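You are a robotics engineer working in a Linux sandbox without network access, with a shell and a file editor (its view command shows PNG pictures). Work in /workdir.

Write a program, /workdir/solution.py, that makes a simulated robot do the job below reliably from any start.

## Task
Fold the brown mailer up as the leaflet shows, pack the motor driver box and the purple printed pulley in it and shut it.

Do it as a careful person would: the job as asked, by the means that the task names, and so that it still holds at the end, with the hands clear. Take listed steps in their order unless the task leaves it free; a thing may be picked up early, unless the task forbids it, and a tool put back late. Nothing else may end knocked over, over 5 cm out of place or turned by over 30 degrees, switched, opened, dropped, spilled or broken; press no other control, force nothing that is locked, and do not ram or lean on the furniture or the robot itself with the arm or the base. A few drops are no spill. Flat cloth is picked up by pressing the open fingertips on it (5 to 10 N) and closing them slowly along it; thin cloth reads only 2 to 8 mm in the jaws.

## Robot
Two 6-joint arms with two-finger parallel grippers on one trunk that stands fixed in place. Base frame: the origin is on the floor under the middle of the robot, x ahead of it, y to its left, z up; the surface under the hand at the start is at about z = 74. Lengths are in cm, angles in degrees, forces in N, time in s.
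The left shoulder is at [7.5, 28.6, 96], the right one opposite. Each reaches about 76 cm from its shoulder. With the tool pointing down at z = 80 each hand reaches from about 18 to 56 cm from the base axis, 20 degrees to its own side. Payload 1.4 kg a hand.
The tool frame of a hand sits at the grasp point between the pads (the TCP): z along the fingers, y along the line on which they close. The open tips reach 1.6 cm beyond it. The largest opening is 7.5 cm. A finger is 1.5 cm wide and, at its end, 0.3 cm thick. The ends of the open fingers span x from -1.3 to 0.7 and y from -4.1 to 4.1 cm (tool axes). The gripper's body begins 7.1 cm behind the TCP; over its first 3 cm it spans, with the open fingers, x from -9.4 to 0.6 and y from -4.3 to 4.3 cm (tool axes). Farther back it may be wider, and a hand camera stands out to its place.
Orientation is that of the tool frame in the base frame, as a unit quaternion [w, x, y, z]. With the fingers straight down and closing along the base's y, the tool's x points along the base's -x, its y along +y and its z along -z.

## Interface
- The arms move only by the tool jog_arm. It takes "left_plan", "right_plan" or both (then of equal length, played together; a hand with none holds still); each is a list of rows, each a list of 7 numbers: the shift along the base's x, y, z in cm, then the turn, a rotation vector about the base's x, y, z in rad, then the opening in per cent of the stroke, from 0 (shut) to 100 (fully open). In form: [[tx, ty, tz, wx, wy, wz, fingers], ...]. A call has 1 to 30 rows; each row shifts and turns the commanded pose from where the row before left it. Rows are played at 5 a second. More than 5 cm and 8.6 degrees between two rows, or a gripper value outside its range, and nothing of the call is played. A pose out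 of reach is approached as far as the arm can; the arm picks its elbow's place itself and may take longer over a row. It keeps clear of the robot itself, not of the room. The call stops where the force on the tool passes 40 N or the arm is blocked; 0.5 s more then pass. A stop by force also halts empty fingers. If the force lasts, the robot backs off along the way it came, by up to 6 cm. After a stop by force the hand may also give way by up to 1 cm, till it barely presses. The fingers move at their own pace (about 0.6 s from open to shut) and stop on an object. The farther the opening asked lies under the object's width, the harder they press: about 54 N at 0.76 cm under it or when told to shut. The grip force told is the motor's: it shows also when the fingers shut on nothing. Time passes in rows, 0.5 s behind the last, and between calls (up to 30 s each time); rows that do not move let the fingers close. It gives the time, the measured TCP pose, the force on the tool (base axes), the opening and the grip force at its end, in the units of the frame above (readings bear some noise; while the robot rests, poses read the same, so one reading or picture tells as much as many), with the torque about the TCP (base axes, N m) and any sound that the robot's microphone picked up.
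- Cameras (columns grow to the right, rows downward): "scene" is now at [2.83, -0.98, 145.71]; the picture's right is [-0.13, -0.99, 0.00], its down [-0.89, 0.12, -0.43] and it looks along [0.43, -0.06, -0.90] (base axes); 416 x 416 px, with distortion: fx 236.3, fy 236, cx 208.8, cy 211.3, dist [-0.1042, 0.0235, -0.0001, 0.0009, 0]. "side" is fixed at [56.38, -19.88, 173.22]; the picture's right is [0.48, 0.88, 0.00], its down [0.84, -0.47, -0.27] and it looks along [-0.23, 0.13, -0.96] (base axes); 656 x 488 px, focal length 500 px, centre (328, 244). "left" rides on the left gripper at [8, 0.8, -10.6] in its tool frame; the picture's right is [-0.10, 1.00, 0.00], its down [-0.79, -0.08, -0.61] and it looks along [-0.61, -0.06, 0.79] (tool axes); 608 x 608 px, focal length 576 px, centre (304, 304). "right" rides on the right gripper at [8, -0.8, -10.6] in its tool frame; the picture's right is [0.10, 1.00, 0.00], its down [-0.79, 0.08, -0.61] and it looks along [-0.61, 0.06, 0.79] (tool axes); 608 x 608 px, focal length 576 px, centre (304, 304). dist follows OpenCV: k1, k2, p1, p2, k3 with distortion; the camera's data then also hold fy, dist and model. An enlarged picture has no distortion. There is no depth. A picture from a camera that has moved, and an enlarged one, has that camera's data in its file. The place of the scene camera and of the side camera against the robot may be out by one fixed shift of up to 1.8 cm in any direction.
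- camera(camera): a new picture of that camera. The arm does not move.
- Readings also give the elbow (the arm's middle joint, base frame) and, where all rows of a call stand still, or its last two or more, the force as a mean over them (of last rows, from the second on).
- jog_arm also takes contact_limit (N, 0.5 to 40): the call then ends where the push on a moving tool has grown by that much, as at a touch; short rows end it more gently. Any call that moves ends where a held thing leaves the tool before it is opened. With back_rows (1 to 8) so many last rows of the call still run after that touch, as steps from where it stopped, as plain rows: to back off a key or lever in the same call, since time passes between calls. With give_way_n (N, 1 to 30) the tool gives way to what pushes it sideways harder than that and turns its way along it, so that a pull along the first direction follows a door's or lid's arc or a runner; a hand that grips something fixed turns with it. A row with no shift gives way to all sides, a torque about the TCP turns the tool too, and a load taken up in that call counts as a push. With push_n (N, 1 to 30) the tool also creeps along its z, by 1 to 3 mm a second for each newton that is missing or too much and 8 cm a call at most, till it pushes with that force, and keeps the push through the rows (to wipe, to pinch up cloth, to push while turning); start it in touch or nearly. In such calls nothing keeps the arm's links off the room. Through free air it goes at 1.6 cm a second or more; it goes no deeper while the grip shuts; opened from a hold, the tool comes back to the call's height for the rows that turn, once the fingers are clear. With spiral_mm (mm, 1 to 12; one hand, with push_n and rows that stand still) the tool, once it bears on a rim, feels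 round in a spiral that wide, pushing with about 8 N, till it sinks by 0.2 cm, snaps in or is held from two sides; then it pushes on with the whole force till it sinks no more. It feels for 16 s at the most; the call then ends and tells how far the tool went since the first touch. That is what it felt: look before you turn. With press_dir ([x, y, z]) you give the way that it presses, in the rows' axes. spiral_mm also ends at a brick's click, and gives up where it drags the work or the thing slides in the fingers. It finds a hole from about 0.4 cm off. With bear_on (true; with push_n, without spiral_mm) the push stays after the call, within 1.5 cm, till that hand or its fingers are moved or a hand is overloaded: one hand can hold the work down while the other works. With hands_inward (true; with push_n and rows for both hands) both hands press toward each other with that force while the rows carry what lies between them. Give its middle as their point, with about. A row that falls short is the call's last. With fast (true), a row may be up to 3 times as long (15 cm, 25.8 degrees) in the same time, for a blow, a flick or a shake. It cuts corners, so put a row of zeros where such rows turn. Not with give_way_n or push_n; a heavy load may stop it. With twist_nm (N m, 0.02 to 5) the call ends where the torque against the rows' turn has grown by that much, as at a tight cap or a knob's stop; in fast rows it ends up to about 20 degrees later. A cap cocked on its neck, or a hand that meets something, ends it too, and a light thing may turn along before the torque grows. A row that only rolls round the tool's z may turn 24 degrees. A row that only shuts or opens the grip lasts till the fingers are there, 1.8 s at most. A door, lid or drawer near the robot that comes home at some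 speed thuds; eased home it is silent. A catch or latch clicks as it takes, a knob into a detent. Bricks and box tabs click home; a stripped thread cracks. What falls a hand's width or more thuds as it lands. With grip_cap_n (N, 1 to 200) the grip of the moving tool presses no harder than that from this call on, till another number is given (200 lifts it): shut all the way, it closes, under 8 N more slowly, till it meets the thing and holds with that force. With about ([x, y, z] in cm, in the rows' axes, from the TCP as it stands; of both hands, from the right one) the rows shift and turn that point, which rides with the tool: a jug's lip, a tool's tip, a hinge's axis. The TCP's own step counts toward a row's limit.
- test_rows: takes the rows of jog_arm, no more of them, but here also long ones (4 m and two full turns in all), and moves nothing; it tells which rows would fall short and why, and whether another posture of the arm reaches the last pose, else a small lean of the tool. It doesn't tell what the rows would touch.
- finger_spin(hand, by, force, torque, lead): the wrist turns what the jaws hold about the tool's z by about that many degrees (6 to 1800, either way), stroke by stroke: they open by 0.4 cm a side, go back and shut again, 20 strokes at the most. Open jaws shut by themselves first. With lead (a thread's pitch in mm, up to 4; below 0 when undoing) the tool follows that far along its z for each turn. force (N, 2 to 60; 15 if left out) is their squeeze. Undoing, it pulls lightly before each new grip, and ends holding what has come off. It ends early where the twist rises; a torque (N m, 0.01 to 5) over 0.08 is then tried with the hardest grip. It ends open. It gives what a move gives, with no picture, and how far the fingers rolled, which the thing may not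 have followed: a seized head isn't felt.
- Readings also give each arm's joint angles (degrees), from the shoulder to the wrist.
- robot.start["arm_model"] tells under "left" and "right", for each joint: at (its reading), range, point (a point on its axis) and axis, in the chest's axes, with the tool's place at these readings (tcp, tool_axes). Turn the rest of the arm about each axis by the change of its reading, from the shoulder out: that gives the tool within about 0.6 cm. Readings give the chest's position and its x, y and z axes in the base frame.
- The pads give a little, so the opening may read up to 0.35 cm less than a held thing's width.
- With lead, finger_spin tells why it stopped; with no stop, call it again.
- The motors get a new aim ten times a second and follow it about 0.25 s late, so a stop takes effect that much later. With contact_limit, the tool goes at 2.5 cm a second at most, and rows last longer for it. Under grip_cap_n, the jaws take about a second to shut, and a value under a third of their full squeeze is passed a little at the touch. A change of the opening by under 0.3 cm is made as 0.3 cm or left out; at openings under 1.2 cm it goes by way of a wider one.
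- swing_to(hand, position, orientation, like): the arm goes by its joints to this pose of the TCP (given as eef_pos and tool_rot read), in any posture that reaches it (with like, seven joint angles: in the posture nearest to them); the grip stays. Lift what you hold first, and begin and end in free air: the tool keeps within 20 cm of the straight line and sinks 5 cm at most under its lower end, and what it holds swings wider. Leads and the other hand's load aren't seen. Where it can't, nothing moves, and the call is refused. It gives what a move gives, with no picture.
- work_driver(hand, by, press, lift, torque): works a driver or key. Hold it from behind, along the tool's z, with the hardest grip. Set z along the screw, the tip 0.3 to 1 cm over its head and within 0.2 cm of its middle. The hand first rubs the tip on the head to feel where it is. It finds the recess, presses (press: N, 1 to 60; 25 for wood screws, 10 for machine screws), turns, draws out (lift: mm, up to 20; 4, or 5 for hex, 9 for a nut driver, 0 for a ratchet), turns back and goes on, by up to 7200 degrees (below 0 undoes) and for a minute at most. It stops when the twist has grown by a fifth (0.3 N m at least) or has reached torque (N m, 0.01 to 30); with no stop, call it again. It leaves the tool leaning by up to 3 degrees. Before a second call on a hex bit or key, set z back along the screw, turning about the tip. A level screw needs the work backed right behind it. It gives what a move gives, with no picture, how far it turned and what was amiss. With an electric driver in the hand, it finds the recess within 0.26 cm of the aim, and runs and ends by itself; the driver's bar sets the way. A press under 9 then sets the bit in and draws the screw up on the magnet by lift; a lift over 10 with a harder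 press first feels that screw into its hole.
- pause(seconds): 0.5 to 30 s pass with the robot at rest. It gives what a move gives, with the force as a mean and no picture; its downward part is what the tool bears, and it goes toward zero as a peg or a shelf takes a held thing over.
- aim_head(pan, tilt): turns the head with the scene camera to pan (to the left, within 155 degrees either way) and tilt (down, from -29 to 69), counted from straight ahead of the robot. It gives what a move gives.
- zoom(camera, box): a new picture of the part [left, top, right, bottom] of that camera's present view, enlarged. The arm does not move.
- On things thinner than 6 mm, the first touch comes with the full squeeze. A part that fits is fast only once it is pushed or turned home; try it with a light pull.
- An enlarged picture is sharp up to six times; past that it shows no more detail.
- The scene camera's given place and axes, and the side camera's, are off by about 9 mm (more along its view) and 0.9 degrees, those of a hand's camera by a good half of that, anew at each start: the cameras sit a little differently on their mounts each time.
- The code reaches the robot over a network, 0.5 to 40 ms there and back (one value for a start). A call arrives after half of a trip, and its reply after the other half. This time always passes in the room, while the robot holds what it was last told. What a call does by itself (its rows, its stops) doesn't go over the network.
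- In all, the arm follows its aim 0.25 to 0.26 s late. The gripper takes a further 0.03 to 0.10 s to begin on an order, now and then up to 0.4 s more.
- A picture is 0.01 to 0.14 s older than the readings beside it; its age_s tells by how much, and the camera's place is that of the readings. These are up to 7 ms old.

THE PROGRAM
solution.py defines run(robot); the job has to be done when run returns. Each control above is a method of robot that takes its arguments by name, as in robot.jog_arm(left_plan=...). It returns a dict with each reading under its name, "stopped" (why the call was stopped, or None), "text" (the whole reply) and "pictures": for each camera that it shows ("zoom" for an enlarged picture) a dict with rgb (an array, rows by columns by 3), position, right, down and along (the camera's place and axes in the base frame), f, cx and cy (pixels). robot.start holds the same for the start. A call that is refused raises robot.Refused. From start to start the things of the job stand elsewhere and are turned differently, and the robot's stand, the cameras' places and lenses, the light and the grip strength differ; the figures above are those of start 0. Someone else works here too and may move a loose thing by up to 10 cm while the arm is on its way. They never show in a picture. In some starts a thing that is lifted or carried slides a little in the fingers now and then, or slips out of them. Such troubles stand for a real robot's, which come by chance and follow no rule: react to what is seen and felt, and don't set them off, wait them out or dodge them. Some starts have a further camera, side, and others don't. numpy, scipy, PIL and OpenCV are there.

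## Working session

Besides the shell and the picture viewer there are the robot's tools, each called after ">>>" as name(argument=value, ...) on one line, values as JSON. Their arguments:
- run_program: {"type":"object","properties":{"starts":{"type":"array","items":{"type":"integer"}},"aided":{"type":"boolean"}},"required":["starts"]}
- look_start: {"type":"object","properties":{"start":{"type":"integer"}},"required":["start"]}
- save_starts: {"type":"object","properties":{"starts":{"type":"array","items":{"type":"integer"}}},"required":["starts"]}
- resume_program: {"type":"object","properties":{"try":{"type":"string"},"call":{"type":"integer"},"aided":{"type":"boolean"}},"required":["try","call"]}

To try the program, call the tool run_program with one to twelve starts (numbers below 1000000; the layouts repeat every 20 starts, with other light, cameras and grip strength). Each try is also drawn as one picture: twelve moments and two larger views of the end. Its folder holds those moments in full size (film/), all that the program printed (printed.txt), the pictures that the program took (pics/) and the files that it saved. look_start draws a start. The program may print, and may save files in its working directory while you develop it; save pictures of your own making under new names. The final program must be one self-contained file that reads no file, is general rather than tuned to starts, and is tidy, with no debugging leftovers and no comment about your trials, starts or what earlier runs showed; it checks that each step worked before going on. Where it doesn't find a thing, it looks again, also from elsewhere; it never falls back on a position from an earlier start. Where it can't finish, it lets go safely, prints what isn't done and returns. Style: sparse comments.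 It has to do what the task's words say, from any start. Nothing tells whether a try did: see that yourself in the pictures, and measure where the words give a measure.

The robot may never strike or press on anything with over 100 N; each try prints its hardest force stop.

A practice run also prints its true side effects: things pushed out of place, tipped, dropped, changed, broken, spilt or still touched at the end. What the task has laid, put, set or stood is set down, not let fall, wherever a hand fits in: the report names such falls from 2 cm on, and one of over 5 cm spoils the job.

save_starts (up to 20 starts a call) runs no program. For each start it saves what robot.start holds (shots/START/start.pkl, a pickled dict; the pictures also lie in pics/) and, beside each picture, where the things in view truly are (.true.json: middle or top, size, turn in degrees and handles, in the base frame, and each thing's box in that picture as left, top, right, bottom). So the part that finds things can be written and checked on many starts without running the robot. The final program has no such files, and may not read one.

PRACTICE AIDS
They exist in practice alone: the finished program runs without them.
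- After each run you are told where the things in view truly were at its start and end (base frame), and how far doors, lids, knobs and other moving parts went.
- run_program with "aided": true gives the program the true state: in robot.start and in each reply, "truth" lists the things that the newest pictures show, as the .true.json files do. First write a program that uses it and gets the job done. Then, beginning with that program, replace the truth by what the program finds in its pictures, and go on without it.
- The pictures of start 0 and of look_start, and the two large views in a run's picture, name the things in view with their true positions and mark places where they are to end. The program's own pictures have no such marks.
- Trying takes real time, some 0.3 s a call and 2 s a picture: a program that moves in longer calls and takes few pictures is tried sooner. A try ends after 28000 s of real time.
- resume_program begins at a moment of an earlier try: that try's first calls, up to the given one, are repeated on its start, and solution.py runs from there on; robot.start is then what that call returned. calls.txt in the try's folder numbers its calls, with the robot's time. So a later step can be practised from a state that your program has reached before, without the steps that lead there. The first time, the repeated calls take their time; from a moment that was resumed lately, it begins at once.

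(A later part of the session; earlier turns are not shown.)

```bash
cd /workdir/runs; awk '/=bend_wings/{f=1} f' 100_start217/log.txt | head -44 | cut -c1-210
```

```text
365 =bend_wings: M35.7,0.0,-1 back=90? front=90? Lbe=90? Lfe=90 Linner=99 Lwing=88 Louter=90 Ltop=80 Rbe=90 Rfe=90 Rinner=98 Rwing=87 Router=90 Rtop=81 
CK bend_wings call 365 clock 522 real 201
366 look shut d0.2 y-1 q0.86
367 look bend_wings d0.2 y-1 q0.87
369 look back_stop d0.2 y-1 q0.87
370 back_s94: | r 8.7,1.3,2.6 e-0.1,0.1,0.1 r-1,-1,0 F5,2,-2 w3.6 
371 back_s95: M35.1,0.1,-1 | r 7.4,1.0,2.2 e-0.0,-0.1,-0.4 r-1,-0,0 F2,-0,-2 w3.6 f-/back*@1 f-/lid*@3 body/lid0.3@9 cam/T+0.2
372 look back_stop d0.2 y-1 q0.86
374 crease101: | l 4.5,3.5,18.1 e-0.5,0.2,-0.2 r1,0,-1 F-5,4,-3 w4.0 
375 crease102: M34.6,0.2,-3 lid=2 | l 5.0,3.5,17.9 e-0.4,0.2,-0.3 r1,0,-0 F1,0,0 w0.2 f+/tuck*@2 f-/tuck*@2
376 crease103: M35.1,0.1,-3 z0.2 t1 lid=9 tuck=72 | l 1.7,3.2,16.7 e-0.4,-0.7,1.3 r-2,1,-0 F0,-0,1 w0.2 f+/tuck0.0@0 f-/tuck*@2
377 crease104: M34.7,-0.3,-3 lid=6 tuck=39 | l 2.9,3.7,17.7 e-0.2,-0.1,-0.0 r0,-1,1 F0,-1,0 w0.2 f+/tuck*@2 f-/tuck*@2
378 crease105: lid=1 tuck=34 | l 2.7,3.8,17.6 e-0.3,0.0,-0.1 r1,-0,1 F-0,-1,-1 w6.0 
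379 crease106: | l 2.6,12.8,17.4 e-0.2,0.0,-0.3 r1,0,0 F1,-1,-0 w6.0 
380 look crease_tuck d0.2 y0 q0.87
382 fold_t125: r4.0,-0.5 | l 2.9,-0.1,20.0 e-0.4,0.1,-0.0 r1,-0,0 F0,-1,1 w7.1 f-/tuck0.1@0
383 fold_t136: M33.7,-0.3,-4 lid=14 tuck=46 r3.7,-0.3 | l -0.6,-0.3,18.2 e0.4,-0.2,0.5 r-0,-2,0 F6,-2,3 w7.0 f-/tuck*@0
384 fold_t136: lid=20 tuck=56 r3.5,-0.3 | l -1.9,-0.3,16.8 e0.5,-0.4,0.8 r-1,-2,0 F2,-1,3 w7.0 f-/tuck*@0
385 fold_t136: lid=29 tuck=60 r3.5,-0.2 | l -3.5,-0.3,15.3 e-0.0,-0.5,0.7 r-1,-1,-0 F-0,1,3 w7.1 f-/tuck*@0
386 fold_t136: M33.8,-0.4,-4 lid=35 tuck=64 r3.4,-0.2 | l -4.3,-0.1,14.0 e-0.5,-0.6,0.8 r-1,0,-1 F-0,-1,4 w7.1 f-/tuck*@0
387 fold_t136: M35.0,-0.5,-4 lid=43 r3.3,-0.1 | l -5.1,-0.1,12.7 e-0.6,-0.8,0.8 r-1,0,-1 F-2,-0,4 w7.1 f-/tuck*@0
388 fold_t136: M35.3,-0.5,-3 lid=49 r3.2,-0.2 | l -5.7,0.1,11.5 e-1.2,-0.8,0.6 r-1,2,-2 F-3,0,2 w7.1 f-/tuck*@0
389 fold_t136: M35.6,-0.5,-2 lid=54 r2.9,-0.1 | l -5.9,0.1,10.6 e-1.7,-0.8,0.3 r-1,3,-2 F1,-4,2 w6.5 f-/tuck*@-0
390 fold_t136: M36.1,-0.5,-1 lid=58 tuck=67 r2.8,-0.0 | l -5.9,0.3,9.8 e-2.3,-0.8,0.0 r-1,4,-2 F-4,-0,4 w5.6 f-/tuck*@-0
391 fold_t136: M36.5,-0.3,-2 lid=64 tuck=65 r1.9,0.0 | l -5.7,0.2,9.2 e-2.9,-0.5,-0.4 r-0,5,-2 F-8,3,4 w4.7 f-/tuck*@0
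392 fold_t136: M36.8,-0.3,-3 lid=66 r1.7,0.1 | l -5.6,0.2,8.8 e-3.5,-0.4,-0.7 r0,7,-3 F-2,-1,3 w4.3 f-/tuck*@0
393 fold_t136: M37.1,-0.2,-4 lid=74 tuck=60 r1.3,0.0 | l -5.7,0.2,7.9 e-3.5,-0.2,-1.3 r1,7,-2 F-3,-1,3 w4.3 f-/tuck*@-0
394 fold_t136: M37.3,-0.2,-4 lid=77 r1.4,-0.0 | l -5.9,0.2,7.3 e-3.7,-0.2,-1.7 r1,8,-3 F-5,-2,3 w4.3 f-/tuck*@-0
395 fold_t136: M37.4,-0.2,-4 lid=80 tuck=58 r1.3,0.0 | l -5.8,0.3,6.8 e-3.6,-0.1,-1.9 r1,8,-3 F-3,-1,2 w4.3 f-/tuck*@-0
396 fold_t136: M37.5,-0.2,-5 lid=82 r1.2,0.0 | l -5.8,0.2,6.5 e-3.6,-0.0,-1.9 r2,7,-3 F-9,-0,2 w4.3 f-/tuck*@0
397 press_146: M37.6,-0.3,-5 lid=86 | l -4.6,-0.5,6.8 e-0.0,-1.7,2.0 r-3,-2,-1 F-4,1,11 w4.2 f-/tuck*@0
398 press_147: M36.5,-0.2,-7 tuck=35 | l -5.0,-0.2,6.4 e-0.1,-0.4,0.5 r-0,-1,-1 F-5,2,2 w7.0 f+/lid*@0
399 press_148: tuck=27 | l -5.2,-0.4,6.1 e1.2,-1.8,2.8 r-4,-4,-1 F-3,3,15 w7.0 f+/lid*@0
400 press_149: M35.9,-0.3,-6 lid=61 tuck=32 | l -4.1,-0.8,11.6 e-0.4,0.2,-0.4 r1,0,-0 F1,1,-3 w7.0 f-/tuck0.2@0
401 press_150: M35.8,-0.1,-8 lid=53 | l -3.2,21.5,12.7 e-0.5,0.2,-0.3 r1,-0,-0 F-3,-2,0 w7.0 
402 leave_155: M35.6,-0.1,-8 | r 9.5,-11.4,4.2 e-0.4,0.3,-0.4 r-1,0,1 F8,1,-4 w3.6 
403 leave_156: | r 3.1,-23.1,11.7 e-0.2,0.2,-0.3 r-0,0,1 F4,1,-0 w3.6 
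404 is_shu160: | l -2.8,21.5,11.9 e-0.3,0.2,-0.0 r1,-0,-1 F0,0,1 w7.5 
shut? 90,88:241+162 68,82:244+158 49,83:242+166 32,56:238+155 24,51:242+136
407 look is_shut d0.2 y0 q0.85 tuck83/32
409 look back_stop d0.2 y0 q0.86 tuck83/32
410 back_s94: | r 8.6,1.3,2.6 e-0.4,-0.0,0.0 r-0,-0,1 F-2,-0,0 w3.6 
411 back_s95: M35.2,0.0,-8 | r 7.3,1.2,2.1 e-0.0,-0.0,-0.5 r-1,-0,1 F2,1,-1 w3.6 f-/back*@2 f-/lid*@2 cam/T+0.1
412 look back_stop d0.2 y1 q0.87 tuck83/32
```

```bash
cd /workdir && cat src/lid.py
```

```text
from pack import *

UPRIGHT = rot(Y, 90)
CLOSING_X, LID, WING_BENT = 34.5, TUCK_U - LID_U, 83
TUCK_WAY = [(9, 42, 7), (16, 48, 7), (23, 53, 7), (30, 57, 7), (36, 62, 7), (40, 70, 7), (43, 80, 7), (45, 90, 6.5), (46, 99, 5.6), (47, 106, 4.7),
            (49, 109, 4.2), (53, 110, 4.2), (57, 110, 4.2), (61, 110, 4.2), (65, 110, 4.2)]


def tuck_point(lid, tuck, radius):
    """The u and z of a point on the tuck flap's outer face."""
    along_lid, along_tuck = (vec(-sin(angle), cos(angle)) for angle in (lid, lid + tuck))
    return vec(WALL_U, HEIGHT + THICK / 2) + LID * along_lid + radius * along_tuck + THICK / 2 * vec(along_tuck[1], -along_tuck[0])


class Closing(Packing):
    def hold_front(self, side):
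        """Takes the box by its front wall and slides it to where both hands reach its lid."""
        def pose(z, gap=0.0, force=0):
            return self.at(side, (-WALL_U, 4.5, z), (-90, 0, 28), gap, force=(0, 0, -force))

        for _ in range(3):
            self.approach(side, lambda: pose(8, 3), 8)
            self.go(side, pose(7, 3), pose(3.3, 3), step=2)
            self.go(side, pose(3.3), rest=5, grip_cap_n=40)
            if self.pinches_card(side):
                break
            self.leave_front(side)
        else:
            raise Failed("the front wall could not be gripped")
        self.card = Card(CLOSING_X, 0, 0, self.card.angles)
        self.go(side, pose(3.3), pose(3.3, force=3), step=1.0, turn=3)
        self.look()

    def leave_front(self, side):
        here = self.arms.read(side)
        self.go(side, here._replace(gap=0.0))
        self.go(side, here._replace(gap=2.5), rest=2, grip_cap_n=200)
        self.go(side, shifted(here._replace(gap=2.5), 8 * Z), self.at(side, (-3, 21, 12), (-90, 0, 35), 2.5), step=3)

    def crease_wing(self, side):
        wing = "wing", side

        def pose(angle, gap=0.0, out=0.0):
            return self.card.bent((wing, angle)).pose(wing, side, (15.8, 10.8 + out, 0), UPRIGHT @ tool(-90, 0, 45), gap)

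        start = self.card.angles[wing]
        self.go(side, pose(start, 4, 6), step=3, turn=7.5)
        self.go(side, pose(start, 4), step=2)
        self.go(side, pose(start), rest=4)
        self.go(side, *(pose(angle) for angle in (25, 50, 75, 100) if angle > start))
        self.go(side, pose(75), pose(52))
        self.go(side, pose(52, 3), rest=2)
        self.go(side, pose(52, 3, 5), step=2.5)
        self.look((wing, 49))

    def squeeze_wing(self, side, gap):
        """The near finger carries the wing round, and presses it toward the far finger behind the lid."""
        def pose(v, z, gap):
            return self.card.pose("lid", side, (LID_U + 5.5, WING_V + v, z), UPRIGHT @ tool(-90, 0, 62), gap, (-0.6, -gap / 2, 1.6))

        def arc(angle, gap, radius=3.6):
            return pose(radius * cos(angle) + 0.14 * sin(angle), radius * sin(angle) - 0.14 * cos(angle), gap)

        self.go(side, arc(15, 6, 7.6), step=3, turn=7.5)
        self.go(side, arc(30, 6), arc(60, 6), arc(90, 6), arc(115, 5, 4), arc(135, 3.6, 4.6))
        self.go(side, arc(150, 2.6, 4.9), arc(165, gap, 4.9), step=0.5, rest=3)
        self.go(side, pose(-4.7, 3.2, 3.8), pose(-4.4, 6.3, OPEN), step=0.2, rest=2)
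        self.go(side, pose(6, 6.3, OPEN), step=2.5)
        self.look((("wing", side), 88))

    def bend_wing(self, side):
        wing = "wing", side
        self.hold_front(-side)
        for gap in (1.3, 1.1, 0.9):
            if self.card.angles[wing] < 32:
                self.crease_wing(side)
            if self.card.angles[wing] >= 32:
                self.squeeze_wing(side, gap)
            if self.card.angles[wing] >= WING_BENT:
                break
        self.leave_front(-side)

    def on_tuck(self, side, lid, tuck, gap=0.0, out=0.0, push=0.0, pull=0.0):
        card = self.card.bent(("lid", lid), ("tuck", tuck))
        pose = card.pose("tuck", side, (TUCK_U + 1.8, 3.5 + out, 0), UPRIGHT @ tool(-90, 0, 28), gap)
        return pushing(side, pose, card.frame("lid").R @ vec(-push, 0, pull))

    def back_stop(self, side):
        """The flat of a finger behind the back wall keeps the box from sliding away."""
        def pose(u, v, z):
            return self.card.place.pose(side, (WALL_U + u, v, z), tool(-90, 0, 49) @ rot(X, 18), 3.6, (0, -2.1, 1.6))

        self.approach(side, lambda: pose(1.5, 13, 4), 7)
        self.go(side, pose(1.5, -1, 3), step=2.5)
        self.go(side, pose(-0.5, -1, 3), step=0.7, rest=1)
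        self.look()

    def crease_tuck(self, side):
        lid = self.card.angles["lid"]
        self.travel(side, self.on_tuck(side, lid, 0, 4, 11))
        self.go(side, self.on_tuck(side, lid, 0, 4), step=2)
        self.go(side, self.on_tuck(side, lid, 0), rest=4)
        self.go(side, *(self.on_tuck(side, 2, tuck, push=3, pull=-min(2, tuck / 10)) for tuck in (5, 25, 50, 78)))
        self.go(side, self.on_tuck(side, 2, 60, push=2, pull=-1), self.on_tuck(side, 2, 38))
        self.go(side, self.on_tuck(side, 2, 38, 6), rest=2)
        self.go(side, self.on_tuck(side, 2, 38, 6, 9), step=2.5)
        self.look(("tuck", 37))

    def bend_tuck(self, side):
        for _ in range(4):
            if self.card.angles["tuck"] > 22:
                return
            self.crease_tuck(side)
        raise Failed("the tuck flap would not stay bent")

    def astride_lid(self, side, near, gap, tilt, force=(0, 0)):
        """The near fingertip at this u and z, the far one over the lid."""
        return self.at(side, (near[0], 0, near[1]), (-90, tilt, 35), gap, (0.6, -gap / 2, 1.6), (force[0], 0, force[1]))

    def fold_tuck(self, side):
        """One fingertip folds the tuck flap, the other joins it on the lid, and both lead the flap into the box."""
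        rest = vec(self.card.angles["lid"], self.card.angles["tuck"])
        start = self.astride_lid(side, tuck_point(*rest, 4.4), 7, -16)
        self.travel(side, shifted(start, 2.5 * Z), 18)
        self.go(side, start)
        stop, beyond = self.tip(-side)[0], np.zeros(2)
        for lid, tuck, gap in TUCK_WAY:
            if tuck < min(rest[1] + 3, 100):
                continue
            lid = max(lid, rest[0] + 5)
            near = tuck_point(lid, tuck, np.interp(tuck, (50, 70), (4.3, 3.8)))
            levers = near - tuck_point(0, 0, -LID), near - tuck_point(lid, tuck, 0)
            moments = 17 * np.clip(((lid, tuck) - rest) / np.maximum(rest, 18), 0, 1)
            force = np.linalg.solve([(-z, u) for u, z in levers], moments)
            aim = near + vec(self.tip(-side)[0] - stop, 0) + beyond
            self.go(side, self.astride_lid(side, aim, gap, min(-16, 32 - lid), force), step=0.8)
            miss = near + vec(self.tip(-side)[0] - stop, 0) + 0.05 * force - self.tip(side, (0.6, -gap / 2, 1.6))[::2]
            beyond = np.clip(beyond + 0.5 * miss, -2, 2)
        self.card = self.card.changed(self.card.place.R[:, 0] * (self.tip(-side)[0] - stop))

    def press_home(self, side):
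        """The far fingertip takes the lid over and shuts it while the near one lets the tuck flap go."""
        def pose(u, z, gap, tilt, down, ahead=0.0):
            return self.at(side, (u, 0, z), (-90, tilt, 35), gap, (0.6, gap / 2, 1.6), (ahead, 0, -down))

        self.go(side, pose(-0.6, 8.5, 4.1, -33, 5, 2), pose(-0.6, 8.3, 4.1, -33, 6.5, 1.5), step=0.5, rest=1)
        self.go(side, pose(-0.6, 8.3, 5.3, -18, 6), pose(-0.7, 7.6, 7, -5, 5), step=0.8)
        self.go(side, pose(-1.2, 6.2, 7, -5, 5), pose(-1.2, 6.2, 7, -5, 9), step=0.8, rest=2)
        self.go(side, pose(-1.2, 6.4, 7, -5, 0), pose(-1.2, 12, 7, -5, 0))
        self.go(side, self.at(side, (-2, 22, 13), (-90, 0, 35), 7), step=4)

    def leave_back(self, side):
        here = self.arms.aim[side]
        away = self.card.place.R @ vec(2, 0, 0)
        self.go(side, shifted(here, away), shifted(here, away + self.card.place.R @ vec(0, 14 * side, 2)), step=3)
        self.go(side, self.at(side, (0, 23, 12), (-70, 0, 30), here.gap), step=4)

    def is_shut(self, side):
        """From above, an open lid has nearly the outline of a shut one; so a hand looks from the side as well."""
        self.go(side, self.at(side, (-2, 22, 12), (-90, 0, 32), OPEN), step=4)
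        beside, above = self.eyes.hand(side), self.picture(self.card.place.point(3, 0, 3), 26)
        guesses = [follow(above, self.card.bent(("lid", lid), ("tuck", 38 + 0.55 * lid)), {"lid": 3, "tuck": 8}, 2.5)[0] for lid in (90, 70, 50, 32, 14)]
        self.card = max(guesses, key=lambda card: cover(above, card) + cover(beside, card))
        note("shut?", *[f"{c.angles['lid']:.0f},{c.angles['tuck']:.0f}:{cover(above, c):.0f}+{cover(beside, c):.0f}" for c in guesses])
        self.look()
        return self.card.angles["lid"] > 80

    def bend_wings(self):
        sides = -self.lead, self.lead
        for enough in (WING_BENT, 80, 76):
            for side in sides:
                if self.card.angles["wing", side] < WING_BENT:
                    self.bend_wing(side)
            if min(self.look(*((("wing", side), 84) for side in sides))) >= enough:
                return
        raise Failed("the lid's wings would not stay bent")

    def shove_box(self, side):
        """A fingertip on the front wall pushes the box back to where both hands reach it."""
        def pose(u, v, z):
            return self.at(side, (u - WALL_U, v, z), (-90, 0, 49))

        way = CLOSING_X - self.card.place.origin[0]
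        self.approach(side, lambda: pose(-2, 17, 4), 7)
        self.go(side, pose(-2, 0, 2.5), step=2.5)
        self.go(side, pose(way, 0, 2.5), step=1)
        self.go(side, pose(way - 2, 0, 2.5), pose(way - 2, 17, 4), pose(way, 22, 12), step=2.5)
        self.card = self.card.changed(self.card.place.R[:, 0] * way)
        self.look()

    def shut(self):
        side = -self.lead
        self.look()
        for _ in range(5):
            if self.card.place.origin[0] < CLOSING_X - 2.5:
                self.shove_box(side)
            if self.card.angles["lid"] < 22:
                self.bend_wings()
            self.back_stop(-side)
            self.bend_tuck(side)
            self.fold_tuck(side)
            self.press_home(side)
            self.leave_back(-side)
            if self.is_shut(side):
                return self.park()
        raise Failed("the lid would not stay shut")
```

```bash
cd /workdir && cat src/core.py
```

```text
import copy
import re
from collections import namedtuple

import cv2
import numpy as np
from scipy.optimize import least_squares
from scipy.spatial.transform import Rotation

LEFT, RIGHT = 1, -1
NAME = {LEFT: "left", RIGHT: "right"}
X, Y, Z = np.eye(3)
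MIRROR = np.diag([1.0, -1.0, 1.0])
OPEN = 7.5
TABLE = 74.0
STIFFNESS = np.array([80.0, 75, 80, 15, 11, 11])
LOWEST, HIGHEST = np.array([(-148, -88, 14, -88, 2, -118), (173, 118, 175, 88, 178, 118)])

Pose = namedtuple("Pose", "p R gap")


class Failed(Exception):
    pass


def vec(*a):
    return np.array(a, float)


def rot(axis, degrees):
    return cv2.Rodrigues(axis * np.radians(degrees))[0]


def turn_between(a, b):
    return Rotation.from_matrix(b @ a.T).as_rotvec()


def cos(degrees):
    return np.cos(np.radians(degrees))


def sin(degrees):
    return np.sin(np.radians(degrees))


def tool(heading=0, tilt=0, pitch=0):
    """Fingers down, their slanted side toward `heading`; the wrist leans to the +y finger (tilt) and to the camera (pitch)."""
    return rot(Z, heading) @ rot(X, -tilt) @ rot(Y, -pitch) @ np.diag([-1.0, 1.0, -1.0])


def blend(a, b, t):
    R = Rotation.from_rotvec(turn_between(a.R, b.R) * t).as_matrix() @ a.R
    return Pose(a.p + (b.p - a.p) * t, R, a.gap + (b.gap - a.gap) * t)


def rows_between(a, b, step, turn):
    return max(np.linalg.norm(b.p - a.p) / step, np.degrees(np.linalg.norm(turn_between(a.R, b.R))) / turn)


def shifted(pose, by):
    return pose._replace(p=pose.p + by)


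def carried(pose, frame):
    return Pose(frame.p + frame.R @ pose.p, frame.R @ pose.R, pose.gap)


def relative(pose, frame):
    return Pose(frame.R.T @ (pose.p - frame.p), frame.R.T @ pose.R, pose.gap)


def mirrored(pose):
    return Pose(MIRROR @ pose.p, MIRROR @ pose.R @ MIRROR, pose.gap)


def joints(side, pose):
    """The joint angles that reach a pose (as the right arm's), and how far it lies beyond the arm's length."""
    p, R, _ = mirrored(pose) if side == LEFT else pose
    w = p - R @ vec(4.42, 0, 16.63) - vec(6, -30, 96)
    q1 = np.degrees(np.arctan2(w[1], w[0]))
    R1 = rot(Z, q1)
    z = R1.T @ R[:, 2]
    b = np.degrees(np.arctan2(z[0], z[2])) % 360
    q5 = 90 - np.degrees(np.arcsin(z[1]))
    w = R1.T @ w - vec(2 + 7.4 * sin(b), 0, 7.4 * cos(b))
    upper, fore = 26.4, np.hypot(24.5, 6)
    c = (w @ w - upper ** 2 - fore ** 2) / (2 * upper * fore)
    e = np.arccos(np.clip(c, -1, 1))
    q2 = np.degrees(np.arctan2(w[0], w[2]) - np.arctan2(fore * np.sin(e), upper + fore * np.cos(e)))
    q3 = np.degrees(e + np.arctan2(6, 24.5))
    M = (R1 @ rot(Y, b) @ rot(X, q5 - 90)).T @ R
    return vec(q1, q2, q3, b - q2 - q3, q5, np.degrees(np.arctan2(M[1, 0], M[0, 0]))), max(abs(c) - 1, 0)


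def joint_room(side, pose):
    """Degrees left to the nearest joint limit at this pose; negative where it is out of reach."""
    q, beyond = joints(side, pose)
    return min((q - LOWEST).min(), (HIGHEST - q).min()) - 100 * beyond


def stand_room(side, pose):
    """Centimetres left between the hand and the robot's stand."""
    balls = np.array([(9, 0.8 * side, -11.4, 3.2), (0, pose.gap / 2, 1.6, 2.5), (0, -pose.gap / 2, 1.6, 2.5), (-4.4, 0, -16.6, 4)]
                     + [(x, y, z, 5.7) for x in (-6.5, -2.1) for y in (-2.8, 2.8) for z in (-7.1, -10)])
    off = (balls[:, :3] @ pose.R.T + pose.p)[:, ::2] - (14.9, 84.8)
    return (np.linalg.norm(np.maximum(off, 0), axis=1) + np.minimum(off.max(1), 0) - balls[:, 3]).min()


def chain(q):
    """The right arm at these angles: the tool's pose, and each joint's place and axis."""
    R, p, places, axes = np.eye(3), vec(6, -30, 96), [], []
    for angle, axis, link in zip(q - vec(0, 0, 0, 0, 90, 0), (Z, Y, Y, Y, X, Z),
                                 ((2, 0, 0), (0, 0, 26.4), (-6, 0, 24.5), (0, 0, 7.4), (0, 0, 0), (4.42, 0, 16.63))):
        places.append(p)
        axes.append(R @ axis)
        R = R @ rot(axis, angle)
        p = p + R @ vec(*link)
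    return Pose(p, R, 0.0), np.array(places), np.array(axes)


def eased(side, pose):
    """The pose, turned about the fingertips as far as the wrist's limits ask."""
    for _ in range(8):
        q = joints(side, pose)[0]
        excess = np.clip(np.clip(q, LOWEST, HIGHEST) - q, -10, 10)[3:]
        if np.abs(excess).max() < 0.1:
            break
        turn = rot(excess @ chain(q)[2][3:] @ (-MIRROR if side == LEFT else np.eye(3)), 0.6)
        pose = Pose(pose.p + 1.6 * (pose.R - turn @ pose.R)[:, 2], turn @ pose.R, pose.gap)
    return pose


def arm_shapes(side, pose):
    """An arm at this pose of its tool, as rounded convex parts: (corners, radius)."""
    at, axes = (a @ (MIRROR if side == LEFT else np.eye(3)) for a in chain(joints(side, pose)[0])[1:])
    half = pose.gap / 2
    hand = [([(x, s * (half + y), z) for z, back, thick in ((1.6, -0.6, 0.3), (-7.1, -8.4, 2.1)) for x in (back, 0.65) for y in (0, thick)], 0.1)
            for s in NAME]
    hand += [([(x, y, z) for x in (-8.9, 0.1) for y in (-4.2, 4.2) for z in (-7.6, -10)], 0.7), ([(-4.4, 0, -10), (-4.4, 0, -17)], 3.8),
             ([(9, 0.8 * side, -11.4)], 2.2), ([(9, 0.8 * side, -13), (-1, 0, -13)], 1.2)]
    return ([(np.array(corners) @ pose.R.T + pose.p, radius) for corners, radius in hand]
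            + [(at[i:i + 2], radius) for i, radius in ((1, 4.5), (2, 4.5), (3, 3.8))] + [(at[4] - np.outer((0, 6), axes[4]), 3.8)])


def weight_torques(q):
    hand, at, axes = chain(q)
    masses = vec(0, 1.3, 1.0, 0.45, 0.4, 0.7)
    centres = np.array([at[0], *(at[1:4] + at[2:5]) / 2, at[4] + hand.R @ vec(0, 0, 4), at[4] + hand.R @ vec(3, 0, 9)])
    return vec(*(np.cross(centres[j:] - at[j], -0.0981 * masses[j:, None] * Z).sum(0) @ axes[j] for j in range(6)))


def pushing(side, pose, force):
    """The aim at which the soft joints make the fingertips, standing at `pose`, push with this force."""
    hand, at, axes = chain(q := joints(side, pose)[0])
    force = MIRROR @ force if side == LEFT else force
    torques = np.einsum("ij,ij->i", np.cross(hand.p + 1.6 * hand.R[:, 2] - at, force), axes) / 100
    bent = chain(q + np.degrees(torques / STIFFNESS))[0]
    if side == LEFT:
        hand, bent = mirrored(hand), mirrored(bent)
    return Pose(pose.p + bent.p - hand.p, bent.R @ hand.R.T @ pose.R, pose.gap)


class ArmError:
    """How a hand's true pose differs from its reading: the joints' offsets, their sag, and the world frame's own error."""

    def __init__(self, side, offsets=np.zeros(6), sag=np.zeros(6), frame=np.zeros(4)):
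        self.side, self.offsets, self.sag, self.frame = side, offsets, sag, frame

    def true(self, reading, q=None, torques=None):
        q = joints(self.side, reading)[0] if q is None else q
        torques = weight_torques(q) if torques is None else torques
        plain, bent = chain(q)[0], chain(q + self.offsets + self.sag * torques)[0]
        if self.side == LEFT:
            plain, bent = mirrored(plain), mirrored(bent)
        G = rot(Z, self.frame[3])
        p = G @ (reading.p + bent.p - plain.p - 35 * X) + 35 * X + self.frame[:3]
        return Pose(p, G @ bent.R @ plain.R.T @ reading.R, reading.gap)

    def reading(self, pose):
        guess = pose
        for _ in range(3):
            got = self.true(guess)
            guess = Pose(guess.p + pose.p - got.p, pose.R @ got.R.T @ guess.R, pose.gap)
        return guess


class Place:
    """A frame on the table: u ahead, v to the left. Poses are written for the left hand and mirrored for the right."""

    def __init__(self, x, y, yaw):
        self.origin, self.yaw, self.R = vec(x, y, TABLE), yaw, rot(Z, yaw)

    def point(self, u, v, z=0.0):
        return self.origin + self.R @ vec(u, v, z)

    def local(self, p):
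        return self.R.T @ (p - self.origin)

    def pose(self, side, at, R, gap=0.0, ref=(0, 0, 1.6), force=None):
        """The pose that puts the tool's point `ref` at `at`, pushing with `force`."""
        pose = Pose(vec(*at) - R @ vec(*ref), R, gap)
        p, R, _ = mirrored(pose) if side == RIGHT else pose
        pose = Pose(self.origin + self.R @ p, self.R @ R, gap)
        return pose if force is None else pushing(side, pose, self.R @ (vec(*force) * vec(1, side, 1)))


class Arms:
    """Moves the hands in true poses; `sent` is the same aim as the motors count it."""

    def __init__(self, robot):
        self.robot, self.now, self.clicks = robot, robot.start, 0
        self.sent = {side: self.reading(side) for side in NAME}
        self.set_errors({side: ArmError(side) for side in NAME})

    def set_errors(self, errors):
        self.error = errors
        self.aim = {side: errors[side].true(self.sent[side]) for side in NAME}

    def reading(self, side):
        w, x, y, z = self.now[NAME[side] + "_tool_rot"]
        R = Rotation.from_quat([x, y, z, w]).as_matrix()
        return Pose(vec(*self.now[NAME[side] + "_eef_pos"]), R, self.now[NAME[side] + "_width"])

    def read(self, side):
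        return self.error[side].true(self.reading(side))

    def lag(self, side):
        return self.read(side).p - self.aim[side].p

    def move(self, goals, step=4.0, turn=7.5, rest=0, hitches=20, **options):
        """Takes each hand through its poses, past snaps out of its grip and slight lacks of reach; False if it can't."""
        goals = {side: [g] if isinstance(g, Pose) else list(g) for side, g in goals.items()}
        paths = {side: [self.aim[side]] for side in goals}
        for k in range(max(map(len, goals.values()))):
            legs = {side: (paths[side][-1], g[min(k, len(g) - 1)]) for side, g in goals.items()}
            n = max(1, int(np.ceil(max(rows_between(a, b, step, turn) for a, b in legs.values()) - 1e-6)))
            for side, (a, b) in legs.items():
                paths[side] += [blend(a, b, i / n) for i in range(1, n + 1)]
        paths = {side: path[1:] + [path[-1]] * rest for side, path in paths.items()}
        for i in range(0, len(next(iter(paths.values()))), 30):
            before = dict(self.aim)
            short_row = self.play({side: path[i:i + 30] for side, path in paths.items()}, options)
            if self.now["stopped"]:
                snapped = re.search(r"row (\d+).*held thing left", self.now["stopped"])
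                remaining = snapped and {**before, **{side: path[i + int(snapped[1]) - 1:] for side, path in paths.items()}}
            elif short_row:
                near = all(rows_between(self.aim[side], path[i + short_row - 1], 3, 10) < 1 for side, path in paths.items())
                remaining = near and {side: path[i + short_row:] or self.aim[side] for side, path in paths.items()}
            else:
                continue
            return bool(remaining and hitches) and self.move(remaining, hitches=hitches - 1, **options)
        return True

    def play(self, paths, options):
        """Sends one call and notes where the motors aim after it; gives the row that fell short, if one did."""
        sent = {side: [self.sent[side]] for side in paths}
        for side, path in paths.items():
            for pose in path:
                last, pose = sent[side][-1], eased(side, self.error[side].reading(pose))
                sent[side].append(blend(last, pose, 1 / max(rows_between(last, pose, 4.9, 8.5), 1))._replace(gap=pose.gap))
        plans = {NAME[side] + "_plan": [[*map(float, b.p - a.p), *map(float, turn_between(a.R, b.R)),
                                         float(np.clip(100 * b.gap / OPEN, 0, 100))] for a, b in zip(path, path[1:])]
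                 for side, path in sent.items()}
        self.now = self.robot.jog_arm(**plans, **options)
        self.clicks += "".join(re.findall("heard:.*", self.now["text"])).count("click")
        lacks = {side: re.search(NAME[side] + r" hand out of reach.*row (\d+).*short by ([\d.]+) cm and ([\d.]+)", self.now["text"])
                 for side in paths}
        row = max(int(lack[1]) if lack else 0 for lack in lacks.values())
        for side, path in paths.items():
            self.aim[side], self.sent[side] = path[row - 1], sent[side][row or -1]
            if lacks[side]:
                last, asked = sent[side][row - 1:row + 1]
                share = (float(lacks[side][2]) / 4.9 + float(lacks[side][3]) / 8.5) / (rows_between(last, asked, 4.9, np.inf)
                                                                                       + rows_between(last, asked, np.inf, 8.5) + 1e-6)
                self.assume(side, blend(asked, last, min(share, 1)))
        if self.now["stopped"]:
            self.start_afresh()
        return row

    def assume(self, side, sent):
        self.sent[side] = sent._replace(gap=self.sent[side].gap)
        self.aim[side] = self.error[side].true(self.sent[side])

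    def start_afresh(self):
        """After a stop the motors aim at where the hands are."""
        for side in NAME:
            self.assume(side, self.reading(side))

    def swing(self, side, pose):
        """Goes to a pose by the joints, into the posture that the arm had at the start."""
        p, R, _ = self.error[side].reading(pose)
        self.now = self.robot.swing_to(hand=NAME[side], position=p.tolist(), orientation=np.roll(Rotation.from_matrix(R).as_quat(), 1).tolist(),
                                       like=list(self.robot.start[NAME[side] + "_joint angles"]))
        self.start_afresh()

    def grip(self, side, gap, rest=2, **options):
        return self.move({side: self.aim[side]._replace(gap=gap)}, rest=rest, **options)

    def travel(self, goals, height=12.0):
        """Up, across and down to each pose."""
        paths = {}
        for side, goal in goals.items():
            z, here = max(TABLE + height, goal.p[2]), self.aim[side]
            paths[side] = [here._replace(p=vec(*here.p[:2], max(here.p[2], z))), goal._replace(p=vec(*goal.p[:2], z)), goal]
        return self.move(paths, step=4.4)
```

```bash
cd /workdir && cat src/card.py && cat src/job.py
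```

```text
from core import *

THICK = 0.28
WALL_U, SIDE_V, EAR_V, WING_V = 5.39, 9.33, 9.0, 8.2
HEIGHT, LID_U, TUCK_U, TOP_V, INNER_V, EDGE_V = 5.88, 11.28, 21.73, 15.21, 15.87, 21.38


def blank_panels():
    """name: (parent, a point of its crease, the way it extends from there, outline), all in the flat blank."""
    def both(half):
        return half + [(u, -v) for u, v in half[::-1]]

    def across(half):
        return half + [(-u, v) for u, v in half[::-1]]

    notch = [(-11.23 + 1.12 * cos(a), 1.12 * sin(a)) for a in (15, 45, 70, 90)]
    corner = [(24.9 + 2.2 * sin(a), 5.5 + 2.2 * cos(a)) for a in (0, 30, 60, 90)]
    ear = [(5.71, 9.0), (5.71, 13.4), (6.1, 13.82), (9.47, 13.82), (10.87, 11.38), (11.05, 9.0)]
    wing = [(11.58, 8.2), (11.72, 8.97), (12.05, 9.7), (12.68, 10.62), (13.6, 11.5), (16.0, 13.1), (19.35, 13.1), (21.1, 8.2)]
    panels = {"base": (None, (WALL_U, 0), (-1, 0), both([(-WALL_U, SIDE_V), (WALL_U, SIDE_V)])),
              "front": ("base", (-WALL_U, 0), (-1, 0), both(notch + [(-11.23, EAR_V), (-WALL_U, EAR_V)])),
              "back": (None, (WALL_U, 0), (1, 0), both([(WALL_U, EAR_V), (LID_U, EAR_V)])),
              "lid": ("back", (LID_U, 0), (1, 0), both([(LID_U, WING_V), (TUCK_U, WING_V)])),
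              "tuck": ("lid", (TUCK_U, 0), (1, 0), both([(TUCK_U, 7.7)] + corner))}
    for s in NAME:
        for name, parent, v, outline in (
                ("front ear", "front", EAR_V, [(-u, v) for u, v in ear]), ("back ear", "back", EAR_V, ear),
                ("wing", "lid", WING_V, wing),
                ("outer", "base", SIDE_V, across([(WALL_U, SIDE_V), (5.53, 9.83), (5.53, TOP_V)])),
                ("top", ("outer", s), TOP_V, across([(5.09, TOP_V), (5.07, INNER_V)])),
                ("inner", ("top", s), INNER_V, across([(5.07, INNER_V), (4.76, EDGE_V), (3.95, EDGE_V), (3.7, 21.62),
                                                       (1.95, 21.62), (1.7, EDGE_V)]))):
            panels[name, s] = (parent, (0, s * v), (0, s), [(u, s * v) for u, v in outline])
    return panels


PANELS = blank_panels()
SLOTS = [[(a * u, s * v) for u, v in ((1.67, 8.34), (3.97, 8.34), (3.97, 8.85), (1.67, 8.85))] for a in (1, -1) for s in NAME]


def inside(outline, uv):
    a = np.array(outline)
    b = np.roll(a, -1, 0)
    u, v = uv[:, :1], uv[:, 1:2]
    crossing = a[:, 0] + (v - a[:, 1]) * (b[:, 0] - a[:, 0]) / (b[:, 1] - a[:, 1] + 1e-12)
    return (((a[:, 1] > v) != (b[:, 1] > v)) & (u < crossing)).sum(1) % 2 == 1


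def rim_points():
    """Points along the panels' rims: panel, place, outward normal, and the panel beyond (-1 at a cut edge)."""
    rows = []
    loops = [(i, p[3]) for i, p in enumerate(PANELS.values())] + [(0, slot) for slot in SLOTS]
    for k, (i, loop) in enumerate(loops):
        for a, b in zip(np.array(loop), np.roll(loop, -1, 0)):
            length = np.linalg.norm(b - a)
            normal = vec(b[1] - a[1], a[0] - b[0]) / length
            if inside(loop, ((a + b) / 2 + 0.02 * normal)[None])[0] != (k >= len(PANELS)):
                normal = -normal
            n = int(np.ceil(length / 0.6))
            rows += [[i, *(a + (b - a) * (j + 0.5) / n), *normal] for j in range(n)]
    rows = np.array(rows)
    beyond = np.full(len(rows), -1)
    probe = rows[:, 1:3] + 0.03 * rows[:, 3:5]
    for i, panel in enumerate(PANELS.values()):
        beyond[inside(panel[3], probe) & (rows[:, 0] != i)] = i
    return rows[:, 0].astype(int), rows[:, 1:3], rows[:, 3:5], beyond


RIM_PANEL, RIM_AT, RIM_OUT, RIM_BEYOND = rim_points()


class Card:
    """The mailer as it stands: its place, the slope of the base and the back wall, and the angle of each other crease."""

    def __init__(self, x, y, yaw, angles=None):
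        self.place, self.angles = Place(x, y, yaw), {name: (angles or {}).get(name, 0.0) for name in PANELS}
        frames = {None: (self.place.R, self.place.origin + THICK / 2 * Z)}
        for name, (parent, at, out, _) in PANELS.items():
            R, t = frames[parent]
            turn = rot(vec(out[1], -out[0], 0), self.angles[name])
            frames[name] = (R @ turn, t + R @ (vec(*at, 0) - turn @ vec(*at, 0)))
        self.R, self.t = (np.array([frames[name][k] for name in PANELS]) for k in (0, 1))

    def changed(self, by=(0, 0, 0), angles=None):
        x, y = self.place.origin[:2]
        return Card(x + by[0], y + by[1], self.place.yaw + by[2], {**self.angles, **(angles or {})})

    def bent(self, *pairs):
        return self.changed(angles=dict(pairs))

    def frame(self, panel):
        i = list(PANELS).index(panel)
        return Pose(self.t[i], self.R[i], 0.0)

    def pose(self, panel, side, at, R, gap=0.0, ref=(0, 0, 1.6)):
        """A hand's pose on a panel, written as for the left hand on the flat blank."""
        pose = Pose(vec(*at) - R @ vec(*ref), R, gap)
        return carried(mirrored(pose) if side == RIGHT else pose, self.frame(panel))

    def points(self, panel, uvz):
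        return np.einsum("nij,nj->ni", self.R[panel], uvz) + self.t[panel]

    def outlines(self):
        return [np.array(panel[3]) @ R[:, :2].T + t for panel, R, t in zip(PANELS.values(), self.R, self.t)]

    def hits(self, eye, points):
        """For each ray from the eye through a point, and each panel: how far along the ray it is met (inf if not)."""
        out = np.full((len(points), len(PANELS)), np.inf)
        for i, panel in enumerate(PANELS.values()):
            o, d = (eye - self.t[i]) @ self.R[i], (points - eye) @ self.R[i]
            along = -o[2] / (d[:, 2] + 1e-12)
            met = inside(panel[3], o[:2] + d[:, :2] * along[:, None]) & (along > 0)
            out[met, i] = along[met]
        return out
from things import *

FLOOR = Place(0, 0, 0)
TIP = (0, 0, 1.6)
SURVEY = [((-2, 14, 16), (0, 0, -15)), ((-2, 14, 8), (0, 15, -10)), ((-2, 16, 5), (0, 45, 0)), ((0, 12, 12), (-45, 0, 0)),
          ((0, 8, 10), (-90, 0, 10)), ((0, 8, 6), (-90, 0, 30)), ((-5, 4, 8), (-90, -20, 0)), ((0, 0, 14), (-120, 0, -10)),
          ((0, -4, 12), (-90, 0, 10)), ((6, 10, 12), (-30, 20, 10)), ((10, 10, 6), (0, 20, 20)), ((3, 16, 11), (-50, 30, -5))]


class Job:
    def __init__(self, robot):
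        self.robot = robot
        self.arms = Arms(robot)
        self.eyes = Eyes(robot, self.arms)
        self.card = self.backdrop = self.lane = self.lead = self.holder = self.load = None

    def at(self, side, at, angles, gap=0.0, ref=TIP, force=None):
        return self.card.place.pose(side, at, tool(*angles), gap, ref, force)

    def tip(self, side, ref=TIP):
        """Where a point of the hand is, in the mailer's frame and as for the left hand."""
        pose, mirror = self.arms.read(side), vec(1, side, 1)
        return self.card.place.local(pose.p + pose.R @ (vec(*ref) * mirror)) * mirror

    def both(self, goals, step=1.5, turn=6.0, **options):
        if not self.arms.move(goals, step, turn, **options):
            raise Failed("an arm was stopped: " + (self.arms.now["stopped"] or "out of reach"))

    def go(self, side, *poses, **options):
        self.both({side: poses}, **options)

    def travel(self, side, pose, height=12.0):
        if not self.arms.travel({side: pose}, height):
            raise Failed("an arm was stopped on its way")

    def park(self, *sides):
        goals = {side: FLOOR.pose(side, (27, 40, 18), tool(), OPEN) for side in sides or NAME}
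        if not self.arms.travel(goals, 14):
            for side, goal in goals.items():
                if not self.arms.move({side: goal}):
                    self.arms.swing(side, goal)

    def pinches_card(self, side):
        return 0.1 < self.arms.read(side).gap < 1

    def picture(self, point, half):
        view = self.eyes.scene(point, half)
        view.discount({side: self.arms.read(side) for side in NAME}, self.backdrop)
        return view

    def look(self, *worked):
        """Finds the mailer anew and measures the `worked` creases, each given with the angle expected; gives these angles."""
        expected = self.card.bent(*worked)
        loose = dict.fromkeys(("back", "lid") if expected.angles["back"] else (), 3)
        spreads = {**loose, **{crease: 5 for crease, _ in worked}}
        for half in (26, 38, 48):
            view = self.picture(expected.place.point(3, 0, 3), half)
            card = expected if half == 26 else locate(view, expected, half - 24, range(-45, 46, 3))[0]
            card = follow(view, card, loose)[0]
            for crease, angle in worked:
                card = card.bent((crease, gauge(view, card.bent((crease, angle)), crease)))
            card, quality = follow(view, card, spreads)
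            if quality > 0.62:
                self.card, self.quality = card, quality
                return [card.angles[crease] for crease, _ in worked]
        raise Failed("the mailer is not to be seen as it should stand")

    def stayed(self):
        """Looks whether the mailer still is where it was last seen."""
        before = self.card.place
        self.look()
        return np.linalg.norm(self.card.place.origin - before.origin) < 2.5 and abs(self.card.place.yaw - before.yaw) < 8

    def approach(self, side, pose, height=12.0):
        """Travels to the pose on the mailer that `pose` gives, and again if the mailer has moved meanwhile."""
        for _ in range(3):
            self.travel(side, pose(), height)
            if self.stayed():
                return
        raise Failed("the mailer keeps moving")

    def find(self, kind):
        near = vec(42, 14 * kind.side, TABLE)
        for side in (None, *NAME):
            place = spot(self.picture(near, 48), kind, near, 45)
            if place:
                return spot(self.picture(place.origin, 11), kind, place.origin, 4) or place
            if side:
                self.travel(side, FLOOR.pose(side, (32, 28, 21), tool(), OPEN), 18)
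                place = spot(self.eyes.hand(side), kind, near, 45)
                self.park(side)
                if place:
                    return place
        raise Failed(f"the {kind.name} was not found")

    def choose_lane(self):
        """The mailer is folded midway between the two things; the hand on that side leads."""
        self.look()
        self.backdrop = self.picture(vec(46, 0, TABLE), 45).without(self.card)
        self.lane = np.clip(np.mean([self.find(kind).origin[1] for kind in (DRIVER, PULLEY)]), -8, 8)
        self.lead = LEFT if self.lane > 0 else RIGHT

    def find_blank(self):
        for pan, tilt in ((0, 62), (20, 55), (-20, 55)):
            self.eyes.turn_head(pan, tilt)
            view = self.eyes.scene(vec(42, pan / 2, TABLE), 48)
            self.eyes.balance("scene", [view])
            card, match = locate(view, Card(38, 0, 0), 35, range(-180, 180, 3))
            view = self.eyes.scene(card.place.point(7, 0), 27)
            x, _ = fit(lambda x: [(view, card.changed(x))], np.zeros(3), (1, 1, 3), (2.0, 1.2, 0.8))
            card = card.changed(x)
            views = [self.eyes.scene(card.place.point(*uv), 15) for uv in ((0, 11), (0, -11), (16, 0))]
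            error, quality = fit(lambda x: [(v.moved(x[:3], x[3:]), card) for v in views], np.zeros(6),
                                 [1.5] * 3 + [0.02] * 3, (1.0, 0.6, 0.4, 0.25, 0.2))
            note("blank", card.place.origin, card.place.yaw, match, quality, error[:3], np.degrees(error[3:]))
            if match > 0.5 and quality > 0.6:
                self.eyes.head_error, self.card = error, card
                return
        raise Failed("the flat mailer was not found")

    def sight_hand(self, side):
        """Looks at the blank with one hand's camera from many postures."""
        shots, (x, y, _) = [], self.card.place.origin
        place = Place(np.clip(x, 27, 34), y, np.clip(self.card.place.yaw, -15, 15))
        self.eyes.mounts.pop(side, None)
        for at, angles in SURVEY:
            pose = place.pose(side, at, tool(*angles), OPEN)
            if joint_room(side, pose) > 5 and stand_room(side, pose) > 1:
                (self.arms.move if shots else self.arms.travel)({side: pose})
                shots.append((self.arms.reading(side), self.eyes.hand(side)))
        self.park(side)
        self.eyes.balance(side, [view for _, view in shots])
        note("gains", self.eyes.gains["scene"], self.eyes.gains[side])
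        reading, view = shots[0]
        mount = self.eyes.mounts[side] = camera_mount(view, reading, np.max([v.light for _, v in shots], 0))
        fitted = [(reading, *aligned(view, self.card)) for reading, view in shots]
        note("mount", mount[0], vec(*[q for *_, q in fitted]))
        return [Sighting(side, reading, view, self.card, mount) for reading, view, quality in fitted if quality > 0.5]

    def calibrate(self):
        self.park()
        for _ in range(3):
            self.find_blank()
            sightings = self.sight_hand(LEFT) + self.sight_hand(RIGHT)
            arms, misses = fit_arms(sightings)
            note("misses", misses, arms[LEFT][0].frame, "sag", arms[LEFT][0].sag, arms[RIGHT][0].sag)
            if all(sum(s.side == side and miss < 0.5 for s, miss in zip(sightings, misses)) >= 5 for side in NAME):
                return self.adopt(arms)
        raise Failed("the hands' cameras don't agree with the arms")

    def adopt(self, arms):
        """Takes over the arms' errors, and moves the head's picture of the world onto the arms' frame."""
        frame, eyes = arms[LEFT][0].frame, self.eyes
        back, head = rot(Z, -frame[3]), vec(*eyes.head["position"])

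        def moved(p):
            return back @ (p - 35 * X - vec(*frame[:2], 0)) + 35 * X

        self.card = Card(*moved(self.card.place.origin)[:2], self.card.place.yaw - frame[3])
        eyes.head_error = np.r_[moved(head + eyes.head_error[:3]) - head,
                                turn_between(np.eye(3), back @ cv2.Rodrigues(eyes.head_error[3:])[0])]
        self.arms.set_errors({side: ArmError(side, e.offsets, e.sag, frame * vec(0, 0, 1, 0)) for side, (e, _) in arms.items()})
        for side, (_, turn) in arms.items():
            eyes.mounts[side] = (eyes.mounts[side][0], eyes.mounts[side][1] @ cv2.Rodrigues(turn)[0].T)
```

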